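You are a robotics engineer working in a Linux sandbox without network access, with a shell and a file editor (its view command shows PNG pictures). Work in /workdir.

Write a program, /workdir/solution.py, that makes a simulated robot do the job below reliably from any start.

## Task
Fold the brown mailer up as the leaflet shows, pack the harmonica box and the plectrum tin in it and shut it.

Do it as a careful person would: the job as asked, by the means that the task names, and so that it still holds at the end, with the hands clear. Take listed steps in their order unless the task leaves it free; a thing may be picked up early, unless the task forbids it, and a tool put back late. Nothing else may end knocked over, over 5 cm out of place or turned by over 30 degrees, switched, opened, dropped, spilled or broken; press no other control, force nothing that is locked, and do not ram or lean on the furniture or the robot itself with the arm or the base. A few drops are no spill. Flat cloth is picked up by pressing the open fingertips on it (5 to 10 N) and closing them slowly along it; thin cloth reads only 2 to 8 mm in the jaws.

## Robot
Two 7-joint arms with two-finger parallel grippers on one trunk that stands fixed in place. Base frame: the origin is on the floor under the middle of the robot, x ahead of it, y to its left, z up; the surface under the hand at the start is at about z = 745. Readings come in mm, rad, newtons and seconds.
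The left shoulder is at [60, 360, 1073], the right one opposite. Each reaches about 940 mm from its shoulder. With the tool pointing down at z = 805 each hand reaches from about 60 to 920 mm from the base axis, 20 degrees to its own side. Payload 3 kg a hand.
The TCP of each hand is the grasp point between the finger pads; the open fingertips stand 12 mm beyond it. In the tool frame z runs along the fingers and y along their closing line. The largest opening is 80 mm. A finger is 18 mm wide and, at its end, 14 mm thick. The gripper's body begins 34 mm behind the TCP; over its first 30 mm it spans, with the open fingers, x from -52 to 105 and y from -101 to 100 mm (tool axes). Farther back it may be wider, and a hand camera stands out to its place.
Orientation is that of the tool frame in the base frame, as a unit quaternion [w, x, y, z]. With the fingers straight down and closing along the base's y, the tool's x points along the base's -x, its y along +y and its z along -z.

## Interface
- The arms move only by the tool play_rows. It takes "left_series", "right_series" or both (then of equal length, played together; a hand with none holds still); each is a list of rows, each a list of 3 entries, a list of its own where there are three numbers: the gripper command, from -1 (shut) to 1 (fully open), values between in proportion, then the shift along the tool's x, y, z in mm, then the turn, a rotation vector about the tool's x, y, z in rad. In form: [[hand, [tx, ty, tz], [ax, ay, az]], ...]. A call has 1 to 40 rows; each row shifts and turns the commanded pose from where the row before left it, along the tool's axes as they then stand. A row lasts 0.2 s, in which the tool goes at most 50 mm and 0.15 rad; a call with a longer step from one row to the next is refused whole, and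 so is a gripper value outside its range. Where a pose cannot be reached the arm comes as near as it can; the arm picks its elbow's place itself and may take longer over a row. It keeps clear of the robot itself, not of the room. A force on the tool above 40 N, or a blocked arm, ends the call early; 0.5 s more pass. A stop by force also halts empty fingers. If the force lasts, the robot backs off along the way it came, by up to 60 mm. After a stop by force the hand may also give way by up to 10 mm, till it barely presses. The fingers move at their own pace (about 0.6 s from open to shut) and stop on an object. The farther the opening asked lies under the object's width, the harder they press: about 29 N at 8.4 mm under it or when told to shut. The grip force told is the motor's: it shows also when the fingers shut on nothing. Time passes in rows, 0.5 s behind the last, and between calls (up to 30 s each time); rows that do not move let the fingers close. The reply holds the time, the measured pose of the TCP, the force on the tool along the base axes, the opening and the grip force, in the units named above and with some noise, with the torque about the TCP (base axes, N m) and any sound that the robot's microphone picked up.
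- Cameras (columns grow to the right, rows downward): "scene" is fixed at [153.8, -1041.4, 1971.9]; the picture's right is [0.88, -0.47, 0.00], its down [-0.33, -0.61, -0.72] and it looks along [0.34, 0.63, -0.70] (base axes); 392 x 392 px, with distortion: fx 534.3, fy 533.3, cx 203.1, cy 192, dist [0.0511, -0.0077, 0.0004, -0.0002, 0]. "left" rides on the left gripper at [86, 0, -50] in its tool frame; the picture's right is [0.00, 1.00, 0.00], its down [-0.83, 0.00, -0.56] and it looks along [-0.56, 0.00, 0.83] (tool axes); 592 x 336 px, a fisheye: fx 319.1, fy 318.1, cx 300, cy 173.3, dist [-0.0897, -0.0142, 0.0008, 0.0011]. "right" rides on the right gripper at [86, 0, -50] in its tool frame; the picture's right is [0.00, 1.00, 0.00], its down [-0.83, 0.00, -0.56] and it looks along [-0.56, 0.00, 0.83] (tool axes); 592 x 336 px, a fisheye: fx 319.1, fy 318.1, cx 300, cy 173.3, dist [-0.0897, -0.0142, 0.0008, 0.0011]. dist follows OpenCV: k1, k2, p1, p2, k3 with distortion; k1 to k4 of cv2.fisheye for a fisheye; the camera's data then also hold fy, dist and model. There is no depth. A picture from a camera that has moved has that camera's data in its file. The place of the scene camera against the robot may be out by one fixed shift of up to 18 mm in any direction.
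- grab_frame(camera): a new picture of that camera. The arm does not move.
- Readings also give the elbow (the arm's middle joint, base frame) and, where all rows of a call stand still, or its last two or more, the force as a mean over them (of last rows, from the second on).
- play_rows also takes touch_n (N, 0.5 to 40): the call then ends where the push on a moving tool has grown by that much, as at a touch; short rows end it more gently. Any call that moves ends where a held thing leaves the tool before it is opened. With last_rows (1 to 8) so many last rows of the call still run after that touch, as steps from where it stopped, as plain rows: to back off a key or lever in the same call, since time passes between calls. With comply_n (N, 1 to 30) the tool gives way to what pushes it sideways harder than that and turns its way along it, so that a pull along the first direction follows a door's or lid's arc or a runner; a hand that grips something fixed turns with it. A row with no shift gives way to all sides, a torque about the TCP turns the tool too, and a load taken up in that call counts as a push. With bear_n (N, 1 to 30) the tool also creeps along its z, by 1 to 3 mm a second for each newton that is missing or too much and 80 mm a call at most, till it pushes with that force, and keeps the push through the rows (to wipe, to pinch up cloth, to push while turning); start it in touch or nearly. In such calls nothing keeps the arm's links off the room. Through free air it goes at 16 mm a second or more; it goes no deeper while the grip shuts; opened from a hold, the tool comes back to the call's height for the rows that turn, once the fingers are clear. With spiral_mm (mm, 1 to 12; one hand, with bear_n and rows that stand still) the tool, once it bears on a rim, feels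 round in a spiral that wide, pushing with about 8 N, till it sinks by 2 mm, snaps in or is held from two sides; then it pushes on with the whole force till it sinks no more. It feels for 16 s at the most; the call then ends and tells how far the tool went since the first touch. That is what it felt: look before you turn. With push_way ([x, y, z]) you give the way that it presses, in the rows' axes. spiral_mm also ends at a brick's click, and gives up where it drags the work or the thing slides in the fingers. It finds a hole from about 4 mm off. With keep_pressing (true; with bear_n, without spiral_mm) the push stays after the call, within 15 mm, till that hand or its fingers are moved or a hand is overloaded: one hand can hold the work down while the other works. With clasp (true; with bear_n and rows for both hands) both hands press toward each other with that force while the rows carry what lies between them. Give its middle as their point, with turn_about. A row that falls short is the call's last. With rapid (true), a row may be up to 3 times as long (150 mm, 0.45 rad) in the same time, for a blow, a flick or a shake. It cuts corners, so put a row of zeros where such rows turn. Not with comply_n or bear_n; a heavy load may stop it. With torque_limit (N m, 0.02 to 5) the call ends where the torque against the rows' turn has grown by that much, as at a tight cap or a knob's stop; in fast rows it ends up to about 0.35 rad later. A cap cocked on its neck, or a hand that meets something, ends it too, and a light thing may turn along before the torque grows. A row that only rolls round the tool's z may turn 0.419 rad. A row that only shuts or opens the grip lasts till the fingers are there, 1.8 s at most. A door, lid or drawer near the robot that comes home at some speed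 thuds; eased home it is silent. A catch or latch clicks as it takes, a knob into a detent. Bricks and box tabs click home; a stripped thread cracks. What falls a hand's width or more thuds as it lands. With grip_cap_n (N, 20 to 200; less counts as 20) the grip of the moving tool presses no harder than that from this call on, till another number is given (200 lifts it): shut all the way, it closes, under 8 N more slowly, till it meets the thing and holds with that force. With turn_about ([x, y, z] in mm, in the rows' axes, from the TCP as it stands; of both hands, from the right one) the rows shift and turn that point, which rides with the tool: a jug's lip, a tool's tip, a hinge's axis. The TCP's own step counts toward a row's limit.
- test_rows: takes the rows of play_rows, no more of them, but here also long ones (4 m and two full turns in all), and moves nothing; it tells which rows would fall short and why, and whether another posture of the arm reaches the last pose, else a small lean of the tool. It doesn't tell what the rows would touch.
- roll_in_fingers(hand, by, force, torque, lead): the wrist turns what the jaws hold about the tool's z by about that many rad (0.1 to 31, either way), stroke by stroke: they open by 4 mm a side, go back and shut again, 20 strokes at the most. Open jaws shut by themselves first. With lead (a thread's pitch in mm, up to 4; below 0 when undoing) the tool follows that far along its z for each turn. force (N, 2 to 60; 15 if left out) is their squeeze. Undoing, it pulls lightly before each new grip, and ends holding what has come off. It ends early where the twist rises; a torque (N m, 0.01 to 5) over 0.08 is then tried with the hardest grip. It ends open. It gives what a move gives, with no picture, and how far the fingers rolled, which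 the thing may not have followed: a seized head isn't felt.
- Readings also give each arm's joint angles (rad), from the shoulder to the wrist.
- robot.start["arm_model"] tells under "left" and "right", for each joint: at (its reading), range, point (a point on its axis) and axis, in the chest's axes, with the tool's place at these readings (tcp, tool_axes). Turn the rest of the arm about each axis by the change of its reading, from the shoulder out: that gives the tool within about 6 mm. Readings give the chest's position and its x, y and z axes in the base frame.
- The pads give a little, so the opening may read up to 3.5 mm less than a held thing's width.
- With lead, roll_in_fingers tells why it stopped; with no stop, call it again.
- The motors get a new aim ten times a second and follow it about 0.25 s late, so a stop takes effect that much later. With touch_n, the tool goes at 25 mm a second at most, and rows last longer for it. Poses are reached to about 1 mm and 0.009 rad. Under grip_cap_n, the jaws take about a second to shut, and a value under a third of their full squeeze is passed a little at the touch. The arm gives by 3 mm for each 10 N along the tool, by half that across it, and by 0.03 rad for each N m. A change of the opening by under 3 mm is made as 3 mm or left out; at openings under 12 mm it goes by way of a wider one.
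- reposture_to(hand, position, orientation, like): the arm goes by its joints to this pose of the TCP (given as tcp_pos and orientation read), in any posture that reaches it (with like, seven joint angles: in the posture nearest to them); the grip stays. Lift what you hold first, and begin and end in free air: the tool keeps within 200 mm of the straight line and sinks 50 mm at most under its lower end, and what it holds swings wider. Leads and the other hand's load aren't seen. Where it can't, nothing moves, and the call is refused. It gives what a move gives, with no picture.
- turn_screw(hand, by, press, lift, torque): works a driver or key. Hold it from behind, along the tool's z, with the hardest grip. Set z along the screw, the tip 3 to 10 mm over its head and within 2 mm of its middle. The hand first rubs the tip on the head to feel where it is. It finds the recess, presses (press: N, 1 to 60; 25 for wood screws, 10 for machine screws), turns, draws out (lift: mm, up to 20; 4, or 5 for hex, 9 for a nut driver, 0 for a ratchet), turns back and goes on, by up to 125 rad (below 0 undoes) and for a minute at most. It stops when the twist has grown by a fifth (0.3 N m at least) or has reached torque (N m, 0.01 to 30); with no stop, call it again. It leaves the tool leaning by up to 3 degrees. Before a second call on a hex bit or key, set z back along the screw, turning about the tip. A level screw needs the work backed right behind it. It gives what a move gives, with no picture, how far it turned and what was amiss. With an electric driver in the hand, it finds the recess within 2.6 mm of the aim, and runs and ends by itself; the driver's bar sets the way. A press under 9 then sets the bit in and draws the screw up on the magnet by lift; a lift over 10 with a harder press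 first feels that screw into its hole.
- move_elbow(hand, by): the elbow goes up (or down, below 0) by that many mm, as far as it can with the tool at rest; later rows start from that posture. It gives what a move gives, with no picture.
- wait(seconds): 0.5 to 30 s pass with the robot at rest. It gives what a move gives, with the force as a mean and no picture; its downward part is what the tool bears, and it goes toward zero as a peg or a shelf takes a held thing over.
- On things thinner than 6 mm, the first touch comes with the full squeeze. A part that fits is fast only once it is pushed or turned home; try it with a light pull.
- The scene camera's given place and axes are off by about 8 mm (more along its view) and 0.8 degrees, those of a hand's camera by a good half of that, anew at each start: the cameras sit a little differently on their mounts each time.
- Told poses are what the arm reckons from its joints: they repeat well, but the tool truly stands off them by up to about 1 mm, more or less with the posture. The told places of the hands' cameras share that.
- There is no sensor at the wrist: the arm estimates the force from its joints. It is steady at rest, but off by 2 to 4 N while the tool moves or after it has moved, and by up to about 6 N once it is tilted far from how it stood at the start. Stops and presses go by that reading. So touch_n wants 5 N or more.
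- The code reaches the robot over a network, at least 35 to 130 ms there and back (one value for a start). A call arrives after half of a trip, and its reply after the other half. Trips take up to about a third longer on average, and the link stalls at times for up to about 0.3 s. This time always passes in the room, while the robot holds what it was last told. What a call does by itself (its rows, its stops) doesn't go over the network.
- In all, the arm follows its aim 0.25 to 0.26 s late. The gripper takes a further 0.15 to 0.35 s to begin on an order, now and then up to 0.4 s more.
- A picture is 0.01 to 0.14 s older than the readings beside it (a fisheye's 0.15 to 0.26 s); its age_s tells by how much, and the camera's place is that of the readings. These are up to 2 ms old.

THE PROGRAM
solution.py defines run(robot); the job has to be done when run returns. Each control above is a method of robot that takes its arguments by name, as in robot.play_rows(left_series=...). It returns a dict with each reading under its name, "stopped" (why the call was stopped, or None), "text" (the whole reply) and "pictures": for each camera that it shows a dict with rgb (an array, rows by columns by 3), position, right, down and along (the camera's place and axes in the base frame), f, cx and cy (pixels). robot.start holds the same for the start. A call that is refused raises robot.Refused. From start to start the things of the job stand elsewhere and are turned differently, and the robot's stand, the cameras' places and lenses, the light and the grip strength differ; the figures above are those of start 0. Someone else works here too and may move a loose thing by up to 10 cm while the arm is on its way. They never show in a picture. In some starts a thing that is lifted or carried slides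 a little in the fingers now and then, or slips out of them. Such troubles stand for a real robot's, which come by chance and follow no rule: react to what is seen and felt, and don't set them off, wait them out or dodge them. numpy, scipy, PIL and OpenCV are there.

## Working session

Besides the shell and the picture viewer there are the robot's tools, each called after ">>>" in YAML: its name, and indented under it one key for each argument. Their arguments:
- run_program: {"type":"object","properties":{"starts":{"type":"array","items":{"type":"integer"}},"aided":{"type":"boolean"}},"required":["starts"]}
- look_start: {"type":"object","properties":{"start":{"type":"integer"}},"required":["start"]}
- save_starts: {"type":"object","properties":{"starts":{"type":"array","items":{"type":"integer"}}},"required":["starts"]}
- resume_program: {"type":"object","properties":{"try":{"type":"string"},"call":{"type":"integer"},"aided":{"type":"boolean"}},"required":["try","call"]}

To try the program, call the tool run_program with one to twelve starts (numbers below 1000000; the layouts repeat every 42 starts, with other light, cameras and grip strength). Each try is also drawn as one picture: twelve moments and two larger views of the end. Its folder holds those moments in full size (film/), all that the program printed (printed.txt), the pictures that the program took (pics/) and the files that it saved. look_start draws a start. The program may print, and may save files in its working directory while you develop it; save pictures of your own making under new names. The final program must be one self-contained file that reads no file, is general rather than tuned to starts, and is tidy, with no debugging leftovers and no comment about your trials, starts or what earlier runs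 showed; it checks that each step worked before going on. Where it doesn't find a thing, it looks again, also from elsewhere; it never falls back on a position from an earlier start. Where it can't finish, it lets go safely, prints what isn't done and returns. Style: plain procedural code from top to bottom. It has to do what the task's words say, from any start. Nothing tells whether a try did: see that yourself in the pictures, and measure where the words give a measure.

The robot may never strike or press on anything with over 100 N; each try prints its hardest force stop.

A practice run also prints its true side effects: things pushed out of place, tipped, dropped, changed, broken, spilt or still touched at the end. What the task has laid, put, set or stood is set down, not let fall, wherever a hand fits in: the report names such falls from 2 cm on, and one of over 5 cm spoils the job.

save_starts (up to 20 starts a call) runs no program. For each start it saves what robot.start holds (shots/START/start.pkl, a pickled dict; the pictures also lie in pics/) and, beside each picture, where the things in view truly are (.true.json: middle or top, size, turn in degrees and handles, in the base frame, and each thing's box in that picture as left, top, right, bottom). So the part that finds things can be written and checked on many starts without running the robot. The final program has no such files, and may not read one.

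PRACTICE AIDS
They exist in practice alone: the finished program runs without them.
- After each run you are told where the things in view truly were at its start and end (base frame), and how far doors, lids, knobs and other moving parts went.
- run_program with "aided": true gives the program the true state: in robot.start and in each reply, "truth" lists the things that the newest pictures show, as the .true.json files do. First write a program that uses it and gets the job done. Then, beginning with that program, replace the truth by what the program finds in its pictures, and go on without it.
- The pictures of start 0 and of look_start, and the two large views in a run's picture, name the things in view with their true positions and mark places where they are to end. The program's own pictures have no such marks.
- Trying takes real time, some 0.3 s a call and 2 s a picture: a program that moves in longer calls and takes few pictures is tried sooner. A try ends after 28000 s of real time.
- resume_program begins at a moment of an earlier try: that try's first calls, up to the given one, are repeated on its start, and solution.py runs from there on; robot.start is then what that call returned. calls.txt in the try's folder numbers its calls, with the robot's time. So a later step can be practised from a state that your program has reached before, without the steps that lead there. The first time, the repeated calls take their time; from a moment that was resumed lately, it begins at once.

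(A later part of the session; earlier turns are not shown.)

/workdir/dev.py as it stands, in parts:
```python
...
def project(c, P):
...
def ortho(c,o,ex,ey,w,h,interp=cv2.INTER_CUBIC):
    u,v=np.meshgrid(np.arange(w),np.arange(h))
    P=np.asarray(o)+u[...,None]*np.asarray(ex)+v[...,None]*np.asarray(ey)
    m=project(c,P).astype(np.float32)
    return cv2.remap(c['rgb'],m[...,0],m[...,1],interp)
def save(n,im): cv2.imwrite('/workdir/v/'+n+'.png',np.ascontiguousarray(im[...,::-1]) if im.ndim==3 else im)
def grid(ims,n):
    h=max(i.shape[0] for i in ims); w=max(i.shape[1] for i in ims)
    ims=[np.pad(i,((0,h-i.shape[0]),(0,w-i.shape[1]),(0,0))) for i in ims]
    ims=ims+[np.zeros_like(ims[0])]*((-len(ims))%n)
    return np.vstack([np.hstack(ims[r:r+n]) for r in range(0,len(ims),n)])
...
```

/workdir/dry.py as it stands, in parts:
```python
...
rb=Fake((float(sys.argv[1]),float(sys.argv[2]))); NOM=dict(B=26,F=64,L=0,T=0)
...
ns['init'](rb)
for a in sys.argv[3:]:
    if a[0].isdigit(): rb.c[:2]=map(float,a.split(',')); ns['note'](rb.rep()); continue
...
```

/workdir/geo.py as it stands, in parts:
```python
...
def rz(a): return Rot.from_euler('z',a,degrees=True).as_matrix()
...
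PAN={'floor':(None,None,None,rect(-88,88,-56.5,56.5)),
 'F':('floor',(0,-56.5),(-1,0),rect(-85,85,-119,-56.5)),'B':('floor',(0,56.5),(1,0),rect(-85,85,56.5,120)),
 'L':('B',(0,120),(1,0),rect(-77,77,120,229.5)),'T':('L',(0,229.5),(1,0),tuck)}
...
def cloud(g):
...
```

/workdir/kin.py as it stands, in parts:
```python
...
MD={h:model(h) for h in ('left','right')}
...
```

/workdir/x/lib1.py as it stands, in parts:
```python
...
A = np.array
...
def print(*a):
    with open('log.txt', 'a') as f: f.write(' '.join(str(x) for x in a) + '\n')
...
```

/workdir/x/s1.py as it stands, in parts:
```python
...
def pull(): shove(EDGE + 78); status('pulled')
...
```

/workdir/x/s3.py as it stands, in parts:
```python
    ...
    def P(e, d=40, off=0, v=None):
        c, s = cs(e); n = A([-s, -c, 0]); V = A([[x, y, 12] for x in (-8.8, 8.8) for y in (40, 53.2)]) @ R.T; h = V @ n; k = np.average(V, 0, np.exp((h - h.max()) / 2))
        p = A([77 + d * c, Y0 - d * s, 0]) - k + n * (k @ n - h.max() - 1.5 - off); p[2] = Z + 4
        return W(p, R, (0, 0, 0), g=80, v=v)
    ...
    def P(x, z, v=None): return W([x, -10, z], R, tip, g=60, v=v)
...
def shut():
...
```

>>> resume_program:
  try: "039_start198"
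  call: 173
  aided: true

```text
start 198: the program ran to its end; ended at 416 s after 13 calls; force stops 0; side effects: band mailer right roll is still touched; picture: runs/040_start198/film.png
truly, at the start (base frame, mm): brown mailer middle [469.0, 6.0, 746.0], turned -92.0 degrees; harmonica box middle [598.0, 214.0, 756.0], turned -112.0 degrees; brown mailer inside top [473.0, 6.0, 748.0], turned -92.0 degrees; plectrum tin middle [643.0, -279.0, 754.0], turned -165.0 degrees; brown mailer right inner wall middle [462.0, -183.0, 746.0], turned to 0.0 degrees (shut 90.0, open 0.0); brown mailer left lid wing middle [647.0, 100.0, 746.0], turned to 0.0 degrees (shut 90.0, open 0.0); brown mailer right wall top middle [463.0, -149.0, 746.0], turned to -0.0 degrees (shut 90.0, open 0.0); brown mailer left back ear middle [559.0, 113.0, 746.0], turned to 0.0 degrees (shut 90.0, open 0.0); brown mailer right outer wall middle [465.0, -114.0, 746.0], turned to -0.0 degrees (shut 90.0, open 0.0); brown mailer left inner wall middle [475.0, 195.0, 746.0], turned to 0.0 degrees (shut 90.0, open 0.0); reel nut middle [390.0, -405.0, 752.0], turned -90.0 degrees; brown mailer left wall top middle [474.0, 161.0, 746.0], turned to 0.0 degrees (shut 90.0, open 0.0); reel table middle [465.0, -420.0, 752.0], turned -90.0 degrees; brown mailer right front ear middle [378.0, -101.0, 746.0], turned to -0.0 degrees (shut 90.0, open 0.0); brown mailer left outer wall middle [473.0, 126.0, 746.0], turned to -0.0 degrees (shut 90.0, open 0.0); brown mailer right back ear middle [552.0, -107.0, 746.0], turned to 0.0 degrees (shut 90.0, open 0.0)
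truly, at the end (base frame, mm): brown mailer middle [469.0, 6.0, 746.0], turned -92.0 degrees; brown mailer inside top [473.0, 5.0, 748.0], turned -92.0 degrees; brown mailer right wall top middle [465.0, -79.0, 810.0], turned to 84.3 degrees (shut 90.0, open 0.0); brown mailer right lid wing middle [467.0, -70.0, 784.0], turned to 93.3 degrees (shut 90.0, open 0.0); brown mailer right outer wall middle [465.0, -83.0, 778.0], turned to 90.3 degrees (shut 90.0, open 0.0); brown mailer right inner wall middle [466.0, -75.0, 779.0], turned to 95.0 degrees (shut 90.0, open 0.0); brown mailer right front ear middle [434.0, -78.0, 777.0], turned to 89.8 degrees (shut 90.0, open 0.0); brown mailer right back ear middle [497.0, -81.0, 776.0], turned to 89.8 degrees (shut 90.0, open 0.0); brown mailer lid middle [470.0, 6.0, 808.0], turned to 91.5 degrees (shut 90.0, open 0.0); brown mailer tuck flap middle [415.0, 8.0, 778.0], turned to 88.1 degrees (shut 90.0, open 0.0); brown mailer front wall middle [412.0, 8.0, 778.0], turned to 89.4 degrees (shut 90.0, open 0.0); brown mailer back wall middle [525.0, 3.0, 778.0], turned to 90.5 degrees (shut 90.0, open 0.0); brown mailer left lid wing middle [473.0, 81.0, 784.0], turned to 93.3 degrees (shut 90.0, open 0.0); brown mailer left wall top middle [472.0, 91.0, 810.0], turned to 81.4 degrees (shut 90.0, open 0.0); brown mailer left inner wall middle [472.0, 87.0, 780.0], turned to 97.9 degrees (shut 90.0, open 0.0); brown mailer left outer wall middle [472.0, 94.0, 778.0], turned to 89.6 degrees (shut 90.0, open 0.0)
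truly, parts that move: brown mailer right inner wall turns from 90 (shut) to 0 (open) degrees: 0 at the start, 0 to 95 on the way, 95 at the end; brown mailer left lid wing turns from 90 (shut) to 0 (open) degrees: 0 at the start, 0 to 93.4 on the way, 93.3 at the end; brown mailer right wall top turns from 90 (shut) to 0 (open) degrees: -0 at the start, -0 to 84.4 on the way, 84.3 at the end; brown mailer left back ear turns from 90 (shut) to 0 (open) degrees: 0 at the start, 0 to 0 on the way, 0 at the end; brown mailer right outer wall turns from 90 (shut) to 0 (open) degrees: -0 at the start, -0 to 90.4 on the way, 90.3 at the end; brown mailer left inner wall turns from 90 (shut) to 0 (open) degrees: 0 at the start, 0 to 98 on the way, 97.9 at the end; brown mailer left wall top turns from 90 (shut) to 0 (open) degrees: 0 at the start, 0 to 81.4 on the way, 81.4 at the end; brown mailer right front ear turns from 90 (shut) to 0 (open) degrees: -0 at the start, -0 to 90 on the way, 89.8 at the end
```

```bash
cd /workdir; ./lg
```

```text
== /workdir/runs/040_start198
0 392s behind |l F0,0,0 > F=89 B=89 rfe=90 rbe=90 lo=90 lt=81 li=98 ro=90 rt=84 ri=95 L=-55 lw=93 rw=93 T=52
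1 395s L-10 T66 |l F1,0,1 > L=-8 T=62
2 397s L18 T76 |l F-1,-2,1 > L=20 T=71
3 399s L40 T94 |l F-1,-3,2 w50.4 > L=44 T=92
4 401s L54 T112 |l F0,-4,4 w54.2 > L=60 T=110
5 402s L66 T111 |l F-2,-3,2 > L=70
64.1070618020746 62.33669613035356
6 404s L75 |l F0,-1,2 > L=75 T=100
7 405s L83 |l F-1,-1,4 > L=83 T=96
8 406s L90 |l F-1,-1,2 > L=91 T=89
9 407s L92 |l F-2,-2,5 > 
10 409s ease |l F0,-2,-1 > 
11 412s off |l F-1,0,2 > 
12 416s later |l F0,-1,1 |r F2,0,17 > 
#### end shut -1 t=415.5 F=89 B=90 rfe=90 rbe=90 lo=90 lt=81 li=98 ro=90 rt=84 ri=95 L=92 lw=93 rw=93 T=88
```

```bash
cd /workdir
ls runs/040_start198/pics | head; ls runs/040_start198/pics | wc -l; python3 - <<'E'
import json,glob,pickle,numpy as np
zs=set();sz=set()
for n in range(44):
    for f in glob.glob('shots/%d/pics/*.true.json'%n):
        d=json.load(open(f)); d=d if isinstance(d,list) else d.get('things',d)
        for t in d:
            if t['name'] in('brown mailer','harmonica box','plectrum tin'): sz.add((t['name'],tuple(t['size']),tuple(t['foot_top_z'])))
print(sz)
for n in range(0,44,4):
    s=pickle.load(open('shots/%d/start.pkl'%n,'rb')); p=s['pictures']['left']
    print(n,s['left_tcp_pos'],s['right_tcp_pos'],s['chest position'],{k:p[k] for k in p if k in('f','fy','cx','cy','dist')})
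print([k for k in p])
E
cat dev.py
```

```text
0
{('harmonica box', (105.0, 34.0, 22.0), (745.0, 767.0)), ('plectrum tin', (79.0, 51.0, 19.0), (745.0, 764.0)), ('brown mailer', (176.0, 113.0, 3.0), (745.0, 748.0))}
0 [636.8, 239.6, 1033.9] [612.0, -283.9, 1047.5] [-0.0, -0.0, 1073.1] {'f': 319.1, 'cx': 300.0, 'cy': 173.3, 'fy': 318.1, 'dist': array([-0.0897, -0.0142,  0.0008,  0.0011])}
4 [537.4, 252.6, 1046.9] [550.6, -232.1, 1014.9] [-0.1, 0.2, 1073.0] {'f': 319.1, 'cx': 300.0, 'cy': 173.3, 'fy': 318.1, 'dist': array([-0.0897, -0.0142,  0.0008,  0.0011])}
8 [524.8, 282.9, 1081.5] [505.7, -105.5, 977.7] [0.1, 0.1, 1073.0] {'f': 319.1, 'cx': 300.0, 'cy': 173.3, 'fy': 318.1, 'dist': array([-0.0897, -0.0142,  0.0008,  0.0011])}
12 [521.1, 355.4, 1062.6] [614.6, -189.8, 1058.3] [-0.2, -0.2, 1073.0] {'f': 319.1, 'cx': 300.0, 'cy': 173.3, 'fy': 318.1, 'dist': array([-0.0897, -0.0142,  0.0008,  0.0011])}
16 [527.2, 264.2, 1070.2] [516.0, -122.9, 1011.3] [0.0, 0.1, 1072.8] {'f': 319.1, 'cx': 300.0, 'cy': 173.3, 'fy': 318.1, 'dist': array([-0.0897, -0.0142,  0.0008,  0.0011])}
20 [555.4, 339.4, 1082.0] [601.7, -250.8, 1016.8] [0.0, -0.0, 1073.0] {'f': 319.1, 'cx': 300.0, 'cy': 173.3, 'fy': 318.1, 'dist': array([-0.0897, -0.0142,  0.0008,  0.0011])}
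24 [487.0, 209.6, 1062.6] [662.0, -220.0, 1004.7] [0.1, 0.2, 1073.0] {'f': 319.1, 'cx': 300.0, 'cy': 173.3, 'fy': 318.1, 'dist': array([-0.0897, -0.0142,  0.0008,  0.0011])}
28 [521.4, 145.8, 989.4] [529.1, -211.7, 986.5] [0.2, 0.0, 1073.1] {'f': 319.1, 'cx': 300.0, 'cy': 173.3, 'fy': 318.1, 'dist': array([-0.0897, -0.0142,  0.0008,  0.0011])}
32 [472.3, 376.9, 996.5] [633.7, -118.3, 1057.0] [-0.1, -0.0, 1073.0] {'f': 319.1, 'cx': 300.0, 'cy': 173.3, 'fy': 318.1, 'dist': array([-0.0897, -0.0142,  0.0008,  0.0011])}
36 [549.0, 249.9, 1053.2] [641.7, -270.4, 1061.1] [0.2, 0.1, 1073.1] {'f': 319.1, 'cx': 300.0, 'cy': 173.3, 'fy': 318.1, 'dist': array([-0.0897, -0.0142,  0.0008,  0.0011])}
40 [401.2, 605.0, 980.3] [491.5, -251.8, 1041.0] [0.1, -0.1, 1073.1] {'f': 319.1, 'cx': 300.0, 'cy': 173.3, 'fy': 318.1, 'dist': array([-0.0897, -0.0142,  0.0008,  0.0011])}
['position', 'right', 'down', 'along', 'f', 'cx', 'cy', 'fy', 'dist', 'model', 'age_s', 'rgb']
import cv2, numpy as np, pickle, json
def project(c, P):
    P=np.asarray(P,float); d=P-np.asarray(c['position'])
    x=d@np.asarray(c['right']); y=d@np.asarray(c['down']); z=d@np.asarray(c['along'])
    k=c['dist']
    if c['model']=='fisheye':
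        r=np.hypot(x,y)+1e-9; t=np.arctan2(r,z); t2=t*t
        s=t*(1+t2*(k[0]+t2*(k[1]+t2*(k[2]+t2*k[3]))))/r
        u=x*s; v=y*s; ok=t<1.2
    else:
        ok=z>1; z=np.maximum(z,1); x=x/z;y=y/z; r2=x*x+y*y; s=1+r2*(k[0]+r2*(k[1]+r2*k[4]))
        u=x*s+2*k[2]*x*y+k[3]*(r2+2*x*x); v=y*s+k[2]*(r2+2*y*y)+2*k[3]*x*y
    return np.stack([np.where(ok,u*c['f']+c['cx'],-1e3),np.where(ok,v*c['fy']+c['cy'],-1e3)],-1)
def ortho(c,o,ex,ey,w,h,interp=cv2.INTER_CUBIC):
    u,v=np.meshgrid(np.arange(w),np.arange(h))
    P=np.asarray(o)+u[...,None]*np.asarray(ex)+v[...,None]*np.asarray(ey)
    m=project(c,P).astype(np.float32)
    return cv2.remap(c['rgb'],m[...,0],m[...,1],interp)
def save(n,im): cv2.imwrite('/workdir/v/'+n+'.png',np.ascontiguousarray(im[...,::-1]) if im.ndim==3 else im)
def grid(ims,n):
    h=max(i.shape[0] for i in ims); w=max(i.shape[1] for i in ims)
    ims=[np.pad(i,((0,h-i.shape[0]),(0,w-i.shape[1]),(0,0))) for i in ims]
    ims=ims+[np.zeros_like(ims[0])]*((-len(ims))%n)
    return np.vstack([np.hstack(ims[r:r+n]) for r in range(0,len(ims),n)])
def loadpic(path):
    c=json.load(open(path[:-4]+'.json')); c['rgb']=cv2.imread(path)[...,::-1].copy(); return cls: cannot access 'runs/040_start198/pics': No such file or directory
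ls: cannot access 'runs/040_start198/pics': No such file or directory
```

```bash
cd /workdir; python3 - <<'E'
import dev,cv2,pickle,numpy as np
ims=[]
for n in (1,3,5,8,11,14,17,20,23,26,28,33,36,38,41):
    s=pickle.load(open('shots/%d/start.pkl'%n,'rb')); im=cv2.resize(np.array(s['pictures']['left']['rgb']),None,fx=.6,fy=.6,interpolation=cv2.INTER_AREA); cv2.putText(im,str(n),(150,15),0,.5,(255,255,0),2); ims.append(im)
dev.save('a',dev.grid(ims,3))
E
```

```text
(no output)
```

View /workdir/v/a.png

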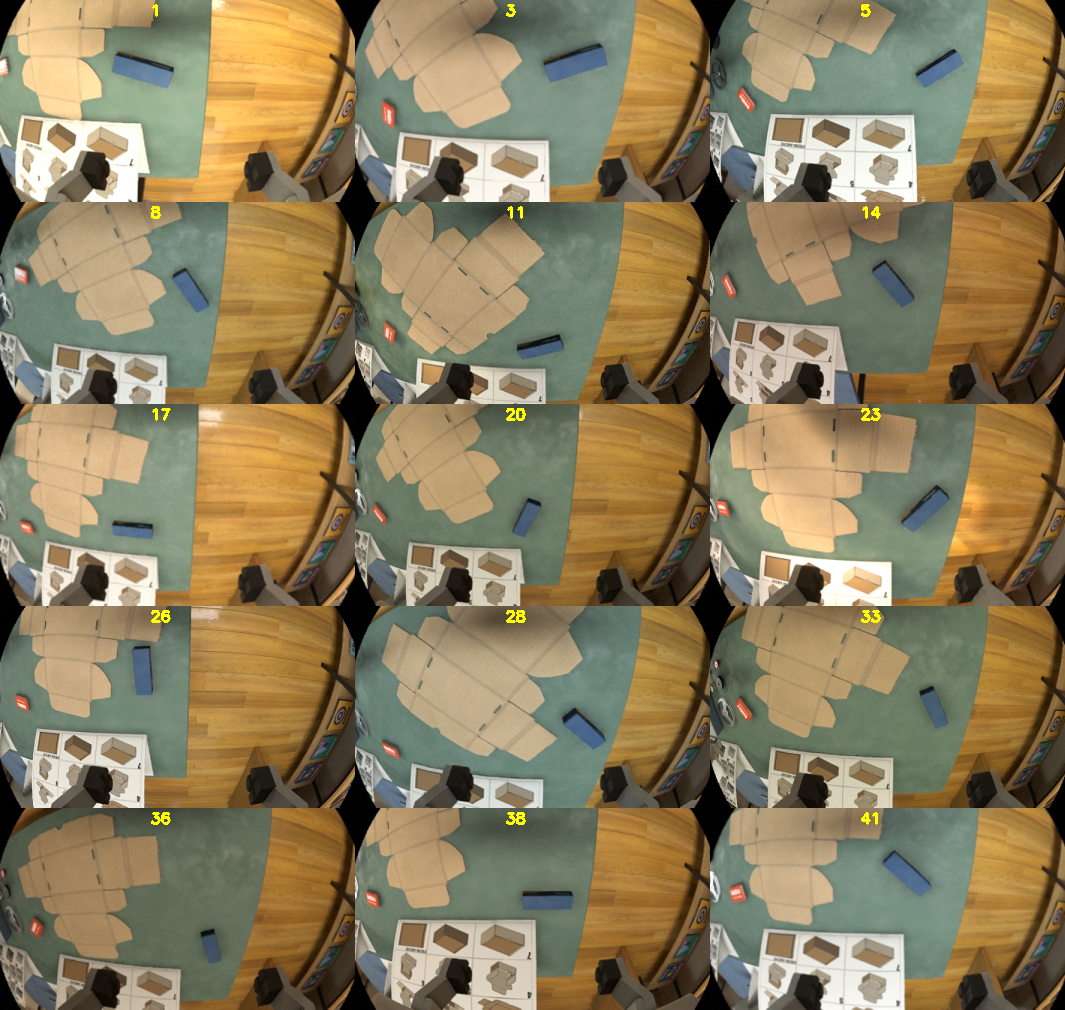

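```bash
cd /workdir; python3 - <<'E'
import json,glob,collections
c=collections.Counter(); ex={}
for n in range(42):
    seen=set()
    for f in glob.glob('shots/%d/pics/*.true.json'%n):
        d=json.load(open(f)); d=d if isinstance(d,list) else d.get('things',d)
        for t in d:
            if not t['name'].startswith('brown mailer '): seen.add(t['name']); ex[t['name']]={k:v for k,v in t.items() if k in('centre','size','yaw')}
    c.update(seen)
for k,v in c.items(): print(v,k,ex[k])
E
cat > /tmp/m.py <<'E'
import sys; sys.path.insert(0,'/workdir')
import dev,cv2,pickle,numpy as np
ims=[]
for n in map(int,sys.argv[1:]):
    s=pickle.load(open('/workdir/shots/%d/start.pkl'%n,'rb')); k=5; w,h=260,190; o=[1100,650,745]
    im=dev.ortho(s['pictures']['scene'],o,[0,-k,0],[-k,0,0],w,h).copy()
    for c,sl in (('left',slice(0,150)),('right',slice(150,260))):
        j=dev.ortho(s['pictures'][c],o,[0,-k,0],[-k,0,0],w,h,cv2.INTER_LINEAR); m=j.max(2)>25; m[:,:sl.start]=0; m[:,sl.stop:]=0; m=cv2.erode(m.astype(np.uint8),np.ones((3,3)))>0; im[m]=j[m]
    cv2.putText(im,str(n),(2,14),0,.5,(255,255,0),2); cv2.drawMarker(im,(130,120),(255,0,0),0,8); ims.append(im)
dev.save('a',dev.grid(ims,5))
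E
python3 /tmp/m.py $(seq 0 19)
```

```text
24 reel nut {'centre': [390.0, -505.0, 752.0], 'size': [27.0, 27.0, 15.0], 'yaw': -90.0}
42 plectrum tin {'centre': [629.0, -355.0, 754.0], 'size': [79.0, 51.0, 19.0], 'yaw': 94.0}
42 brown mailer {'centre': [454.0, -133.0, 746.0], 'size': [176.0, 113.0, 3.0], 'yaw': -98.0}
42 harmonica box {'centre': [606.0, 133.0, 756.0], 'size': [105.0, 34.0, 22.0], 'yaw': 47.0}
23 reel table {'centre': [465.0, -520.0, 752.0], 'size': [54.0, 54.0, 14.0], 'yaw': -90.0}
4 playback head {'centre': [440.0, -485.0, 765.0], 'size': [18.0, 18.0, 26.0], 'yaw': -90.0}
5 empty reel {'centre': [590.0, -502.0, 750.0], 'size': [127.0, 125.0, 11.0], 'yaw': -90.0}
3 guide roller {'centre': [625.0, -450.0, 754.0], 'size': [25.0, 25.0, 18.0], 'yaw': -90.0}
2 roller cap {'centre': [510.0, -500.0, 751.0], 'size': [18.0, 18.0, 12.0], 'yaw': -90.0}
1 leaflet {'centre': [853.0, -42.0, 878.0], 'size': [420.0, 193.0, 265.0], 'yaw': -89.0}
1 erase head {'centre': [440.0, -525.0, 765.0], 'size': [18.0, 18.0, 26.0], 'yaw': -90.0}
```

View /workdir/v/a.png

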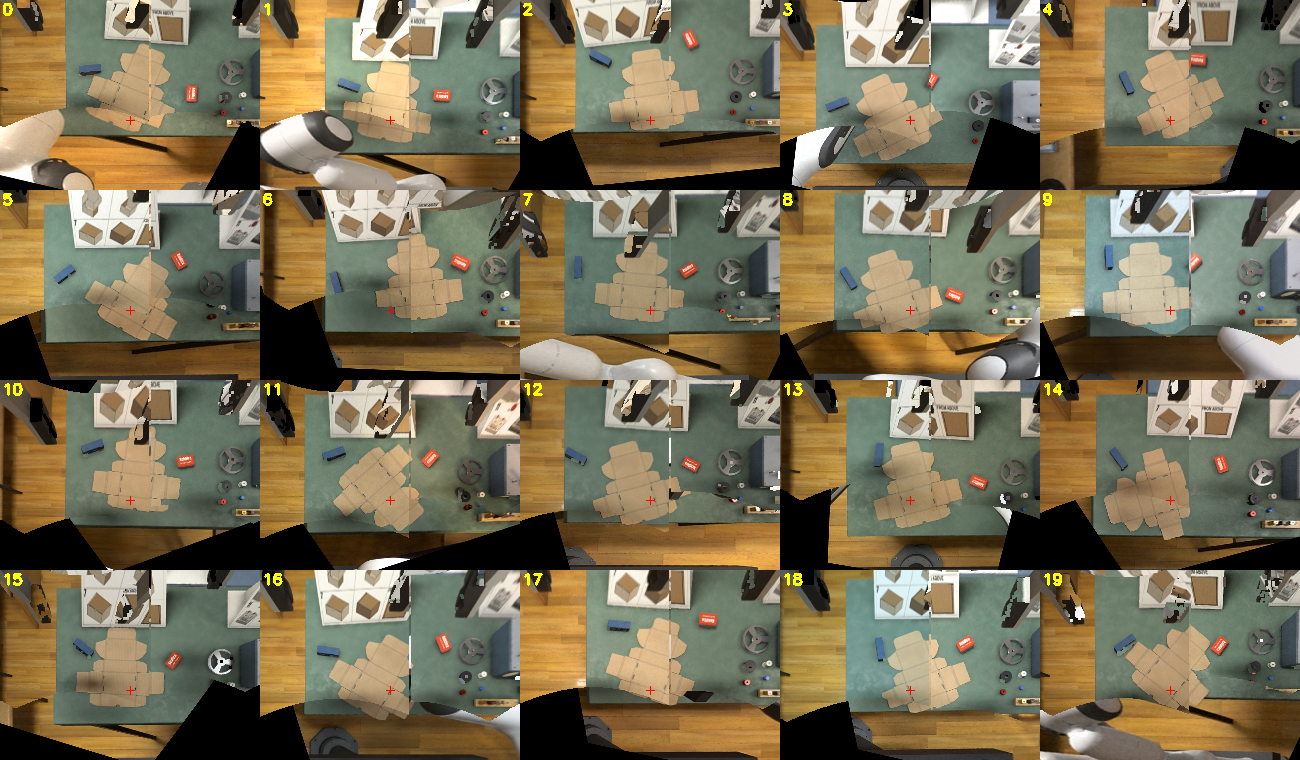

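```bash
cd /workdir; cat > /tmp/l.py <<'E'
import sys; sys.path.insert(0,'/workdir')
import json,glob,numpy as np,pickle,dev,cv2
from geo import *
out={}
for n in range(42):
    T={}
    for f in glob.glob('/workdir/shots/%d/pics/*.true.json'%n):
        d=json.load(open(f)); d=d if isinstance(d,list) else d.get('things',d)
        for t in d: T[t['name']]=t
    s=pickle.load(open('/workdir/shots/%d/start.pkl'%n,'rb'))
    im=dev.ortho(s['pictures']['left'],[1000,750,745],[0,-2,0],[-2,0,0],350,200).astype(float); g=(im[...,1]>im[...,0]*1.03)&(im.max(2)>30)
    prof=g[60:160].mean(0); ly=750-2*np.argmax(np.convolve(prof>.4,np.ones(8),'valid')>=8)
    m=T['brown mailer']; out[n]=T
    print(n,'left',ly,'nut',T.get('reel nut',{}).get('centre',[0,0])[:2],'M',m['centre'][:2],m['yaw'],'H',T['harmonica box']['centre'][:2],T['harmonica box']['yaw'],'T',T['plectrum tin']['centre'][:2],T['plectrum tin']['yaw'])
pickle.dump(out,open('/workdir/layouts.pkl','wb'))
E
python3 /tmp/l.py | sed 's/\.0//g; s/, /,/g'; python3 /tmp/m.py $(seq 20 41)
```

```text
0 left 322 nut [540,-455] M [597,1] -113 H [751,209] 95 T [632,-302] 176
1 left 326 nut [0,0] M [513,23] -100 H [676,212] 70 T [613,-250] 87
2 left 372 nut [540,-405] M [567,-18] -81 H [798,248] 63 T [887,-198] 26
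3 left 468 nut [0,0] M [449,72] -65 H [575,368] -69 T [693,-99] -31
4 left 326 nut [490,-455] M [568,-50] -65 H [681,221] -155 T [778,-147] 85
5 left 430 nut [0,0] M [491,12] -121 H [675,321] 127 T [749,-240] -151
6 left 322 nut [490,-455] M [577,-133] -83 H [642,267] 16 T [717,-341] 65
7 left 428 nut [490,-355] M [567,53] -96 H [701,358] -2 T [694,-192] -58
8 left 378 nut [0,0] M [504,62] -71 H [646,308] -148 T [567,-215] 69
9 left 426 nut [490,-355] M [551,119] -86 H [754,315] 2 T [732,-114] 136
10 left 320 nut [0,0] M [578,-31] -97 H [758,193] 110 T [680,-277] -81
11 left 428 nut [440,-355] M [596,87] 131 H [713,281] -70 T [701,-198] 138
12 left 428 nut [490,-355] M [510,62] -74 H [712,370] -117 T [675,-204] 63
13 left 318 nut [440,-455] M [510,-28] -76 H [726,167] 172 T [589,-330] 67
14 left 368 nut [0,0] M [531,37] 16 H [697,264] -143 T [675,-249] 20
15 left 368 nut [0,0] M [530,52] -92 H [702,238] 51 T [644,-212] -36
16 left 424 nut [0,0] M [510,97] -120 H [695,312] -98 T [721,-260] -157
17 left 318 nut [540,-455] M [565,7] -108 H [808,171] -96 T [824,-276] 84
18 left 322 nut [490,-455] M [519,-75] -70 H [705,154] -171 T [721,-270] -59
19 left 374 nut [540,-405] M [562,29] -130 H [719,230] -55 T [716,-249] 143
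20 left 428 nut [490,-355] M [491,61] -66 H [748,317] 156 T [742,-235] -145
21 left 284 nut [0,0] M [416,-54] -99 H [602,163] -46 T [521,-366] -107
22 left 274 nut [590,-505] M [632,-165] -104 H [794,163] 38 T [845,-377] -116
23 left 322 nut [0,0] M [543,-5] -96 H [691,245] -40 T [688,-356] 85
24 left 382 nut [540,-405] M [581,8] -81 H [685,299] -53 T [746,-193] -114
25 left 422 nut [0,0] M [553,25] -116 H [713,335] 65 T [738,-251] -6
26 left 426 nut [0,0] M [427,162] -104 H [588,331] 180 T [655,-123] -106
27 left 480 nut [0,0] M [536,157] -78 H [707,374] -4 T [751,-166] -129
28 left 750 nut [0,0] M [600,-9] 50 H [674,245] -134 T [784,-327] 77
29 left 270 nut [540,-505] M [591,-112] -89 H [718,130] -139 T [797,-330] -89
30 left 378 nut [390,-405] M [469,6] -92 H [598,214] -112 T [643,-279] -165
31 left 382 nut [0,0] M [569,24] -93 H [795,267] 55 T [705,-243] -91
32 left 474 nut [0,0] M [538,157] -78 H [694,395] -131 T [705,-177] 63
33 left 382 nut [490,-405] M [499,-9] -116 H [673,273] 28 T [672,-296] -151
34 left 326 nut [0,0] M [522,-55] -120 H [667,216] 22 T [662,-339] 84
35 left 428 nut [490,-355] M [579,69] -110 H [710,283] 118 T [716,-222] -76
36 left 430 nut [540,-355] M [592,-18] -88 H [811,325] 17 T [762,-229] 130
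37 left 304 nut [490,-405] M [551,-89] -74 H [807,258] -166 T [789,-241] -99
38 left 420 nut [0,0] M [469,18] -86 H [735,334] -90 T [713,-220] 74
39 left 320 nut [390,-455] M [442,-113] -89 H [641,246] 41 T [765,-233] 1
40 left 274 nut [540,-505] M [547,-68] -89 H [763,147] -25 T [708,-343] 82
41 left 274 nut [390,-505] M [454,-133] -98 H [606,133] 47 T [629,-355] 94
```

View /workdir/v/a.png

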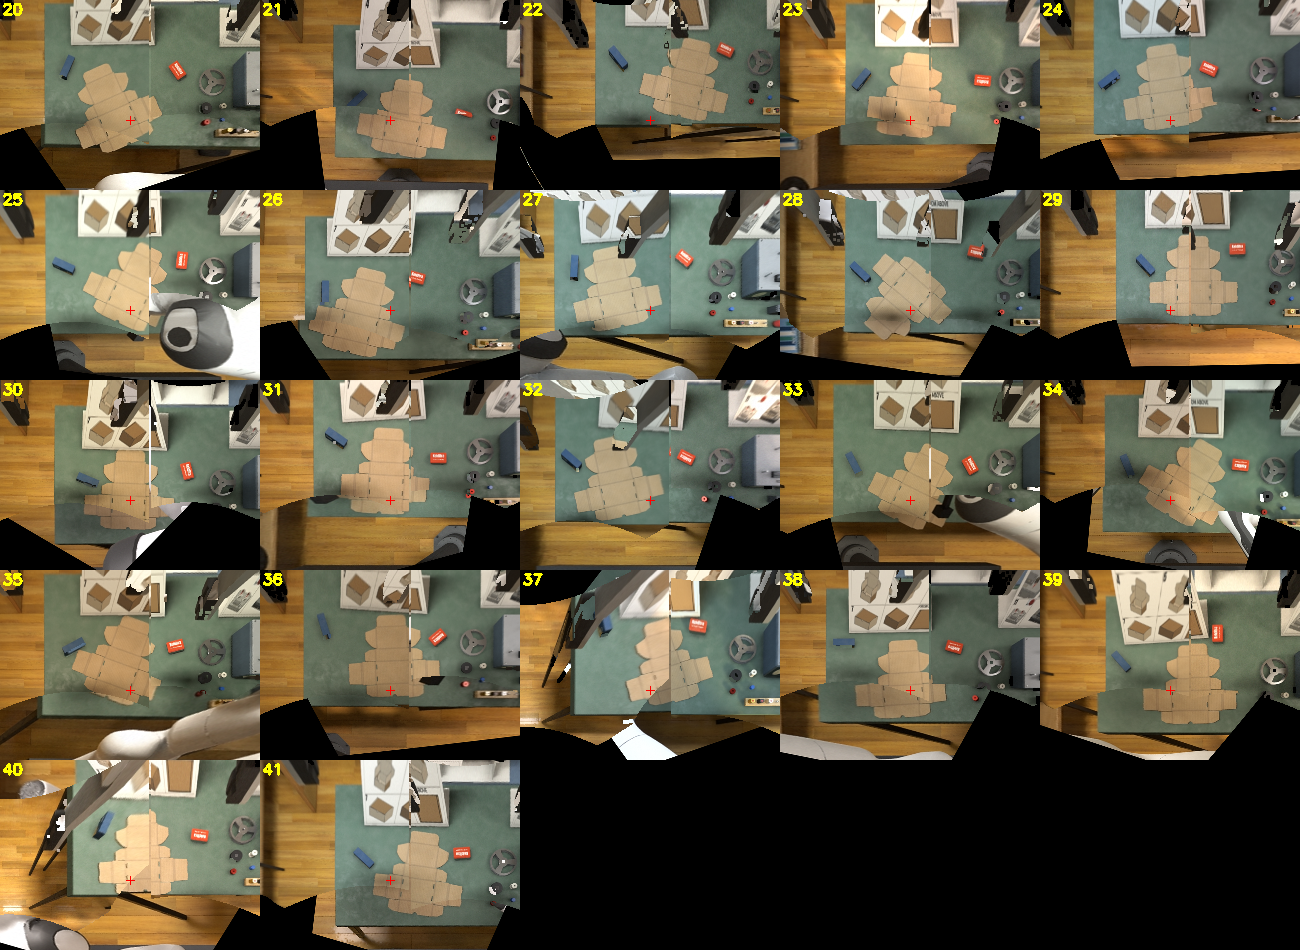

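```bash
cd /workdir
cat > sweep.py <<'E'
import sys; sys.argv=['',470,0]
exec(open('/workdir/dry.py').read().split("for a in sys.argv[3:]")[0])
import dev
G=ns['G']; ns['print']=lambda *a:None; ns['status']=lambda *a,**k:None; ims=[]
orig=rb.play_rows
def pr(**k):
    n=len(next(v for kk,v in k.items() if kk.endswith('series')))
    for i in range(n):
        r=orig(**{kk:v[i:i+1] for kk,v in k.items() if kk.endswith('series')})
        for h in MD:
            C=np.vstack(list(cloud(max(0,rb.g[h])).values()))[::2]@rb.P[h][1].T+rb.P[h][0]; C=C[C[:,2]<745+45]
            ij=np.round(np.c_[(470+360-C[:,0])/2.5,(400-C[:,1])/2.5]).astype(int); ok=(ij>=0).all(1)&(ij<Z.shape).all(1); np.minimum.at(Z,tuple(ij[ok].T),C[ok,2]-745)
    return r
rb.play_rows=pr
for grp in ('edge','front over_b','ear_b ear_f','swap- ear_b- ear_f-','hold_f roll_up roll_over latch','free_f wing turn_top'):
    Z=np.full((230,320),99.)
    for a in grp.split():
        if a[:3]=='ear': NOM['B']=70
        G.sg=-1 if a[-1]=='-' else 1; ns['frame'](); ns[a.rstrip('-')]()
    Z=cv2.erode(Z,np.ones((2,2))); im=np.full(Z.shape+(3,),255,np.uint8); im[Z<45]=(200,200,255); im[Z<35]=(255,200,0); im[Z<26]=(255,0,0)
    for k in PAN: P=A(PAN[k][3]); cv2.polylines(im,[np.round(np.c_[(400+P[:,0])/2.5,(360-P[:,1])/2.5]).astype(np.int32)],True,(0,0,0))
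    for x in range(-300,400,100):
        for y in range(-200,400,100): cv2.circle(im,(int((400+x)/2.5),int((360-y)/2.5)),1,(0,150,0),-1)
    cv2.putText(im,grp,(2,12),0,.4,(0,0,0)); ims.append(im)
dev.save('a',dev.grid(ims,3))
E
python3 sweep.py
```

```text
(no output)
```

View /workdir/v/a.png

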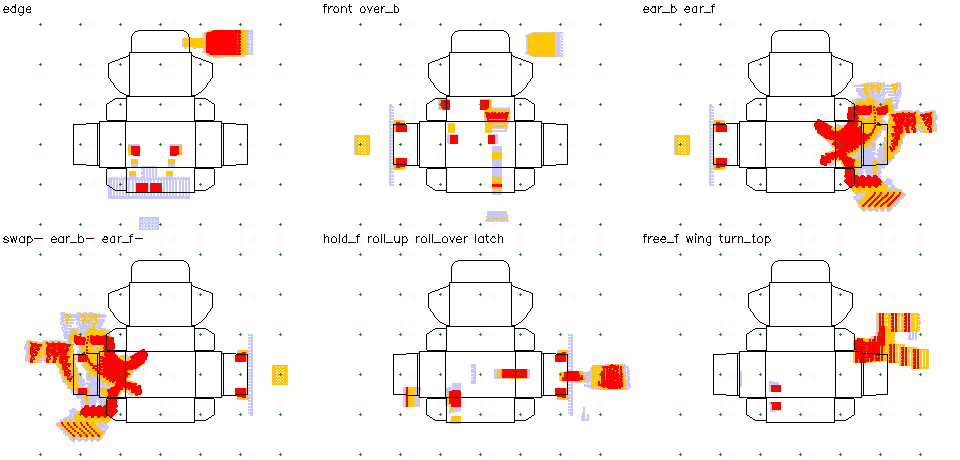

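```bash
cd /workdir
cat > /tmp/col.py <<'E'
import sys; sys.path.insert(0,'/workdir')
import dev,pickle,numpy as np,cv2
from geo import *
L=pickle.load(open('/workdir/layouts.pkl','rb')); out={}
for n in list(range(44))+[72,114,156,198,240,282]:
    s=pickle.load(open('/workdir/shots/%d/start.pkl'%n,'rb')); T=L[n%42]
    for c in ('left','right'):
        p=s['pictures'][c]; im=cv2.blur(np.array(p['rgb']).astype(np.float32),(3,3))
        def at(name,pts,z):
            t=T[name]; P=A(pts)@rz(t['yaw'])[:2,:2].T+t['centre'][:2]; uv=dev.project(p,np.c_[P,np.full(len(P),745+z)]); uv=uv[(uv[:,0]>60)&(uv[:,0]<530)&(uv[:,1]>2)&(uv[:,1]<270)].astype(int)
            return np.median(im[uv[:,1],uv[:,0]],0) if len(uv)>3 else None
        g=np.mgrid[-1:1:7j,-1:1:7j].reshape(2,-1).T
        for k,v in (('card',at('brown mailer',g*[60,120]+[0,100],3)),('table',at('brown mailer',np.r_[g*[20,50]+[190,170],g*[20,50]+[-190,170]],0)),('blue',at('harmonica box',g*[30,6],22)),('red',at('plectrum tin',g*[25,15],19))):
            if v is not None: out.setdefault(k,[]).append(v)
for k,v in out.items():
    v=A(v); S=v.sum(1); print(k,len(v),'sum',np.percentile(S,[0,50,100]).round(),'a',np.percentile((v[:,0]-v[:,1])/S,[0,5,50,95,100]).round(3),'b',np.percentile((v[:,1]-v[:,2])/S,[0,5,50,95,100]).round(3))
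E
python3 /tmp/col.py; python3 - <<'E'
import sys; sys.path.insert(0,'/workdir')
import dev,pickle,numpy as np,cv2
ims=[]
for n,c in ((1,'left'),(23,'right')):
    im=np.array(pickle.load(open('/workdir/shots/%d/start.pkl'%n,'rb'))['pictures'][c]['rgb']); f=im.astype(np.float32); S=f.sum(2)+20
    a=(f[...,0]-f[...,1])/S; b=(f[...,1]-f[...,2])/S
    ims+= [im,np.clip(np.dstack([128+a*900,128-a*900,128-(b-.07)*600]),0,255).astype(np.uint8)]
dev.save('a',dev.grid(ims,2))
E
```

```text
card 98 sum [365. 481. 655.] a [0.018 0.037 0.063 0.084 0.093] b [0.049 0.064 0.085 0.107 0.114]
table 99 sum [229. 358. 473.] a [-0.091 -0.074 -0.049 -0.029  0.157] b [-0.     0.019  0.049  0.074  0.093]
blue 56 sum [129. 301. 421.] a [-0.132 -0.1   -0.079 -0.065 -0.056] b [-0.15  -0.132 -0.093 -0.067 -0.049]
red 61 sum [328. 469. 635.] a [0.079 0.126 0.213 0.283 0.324] b [0.023 0.035 0.056 0.079 0.086]
```

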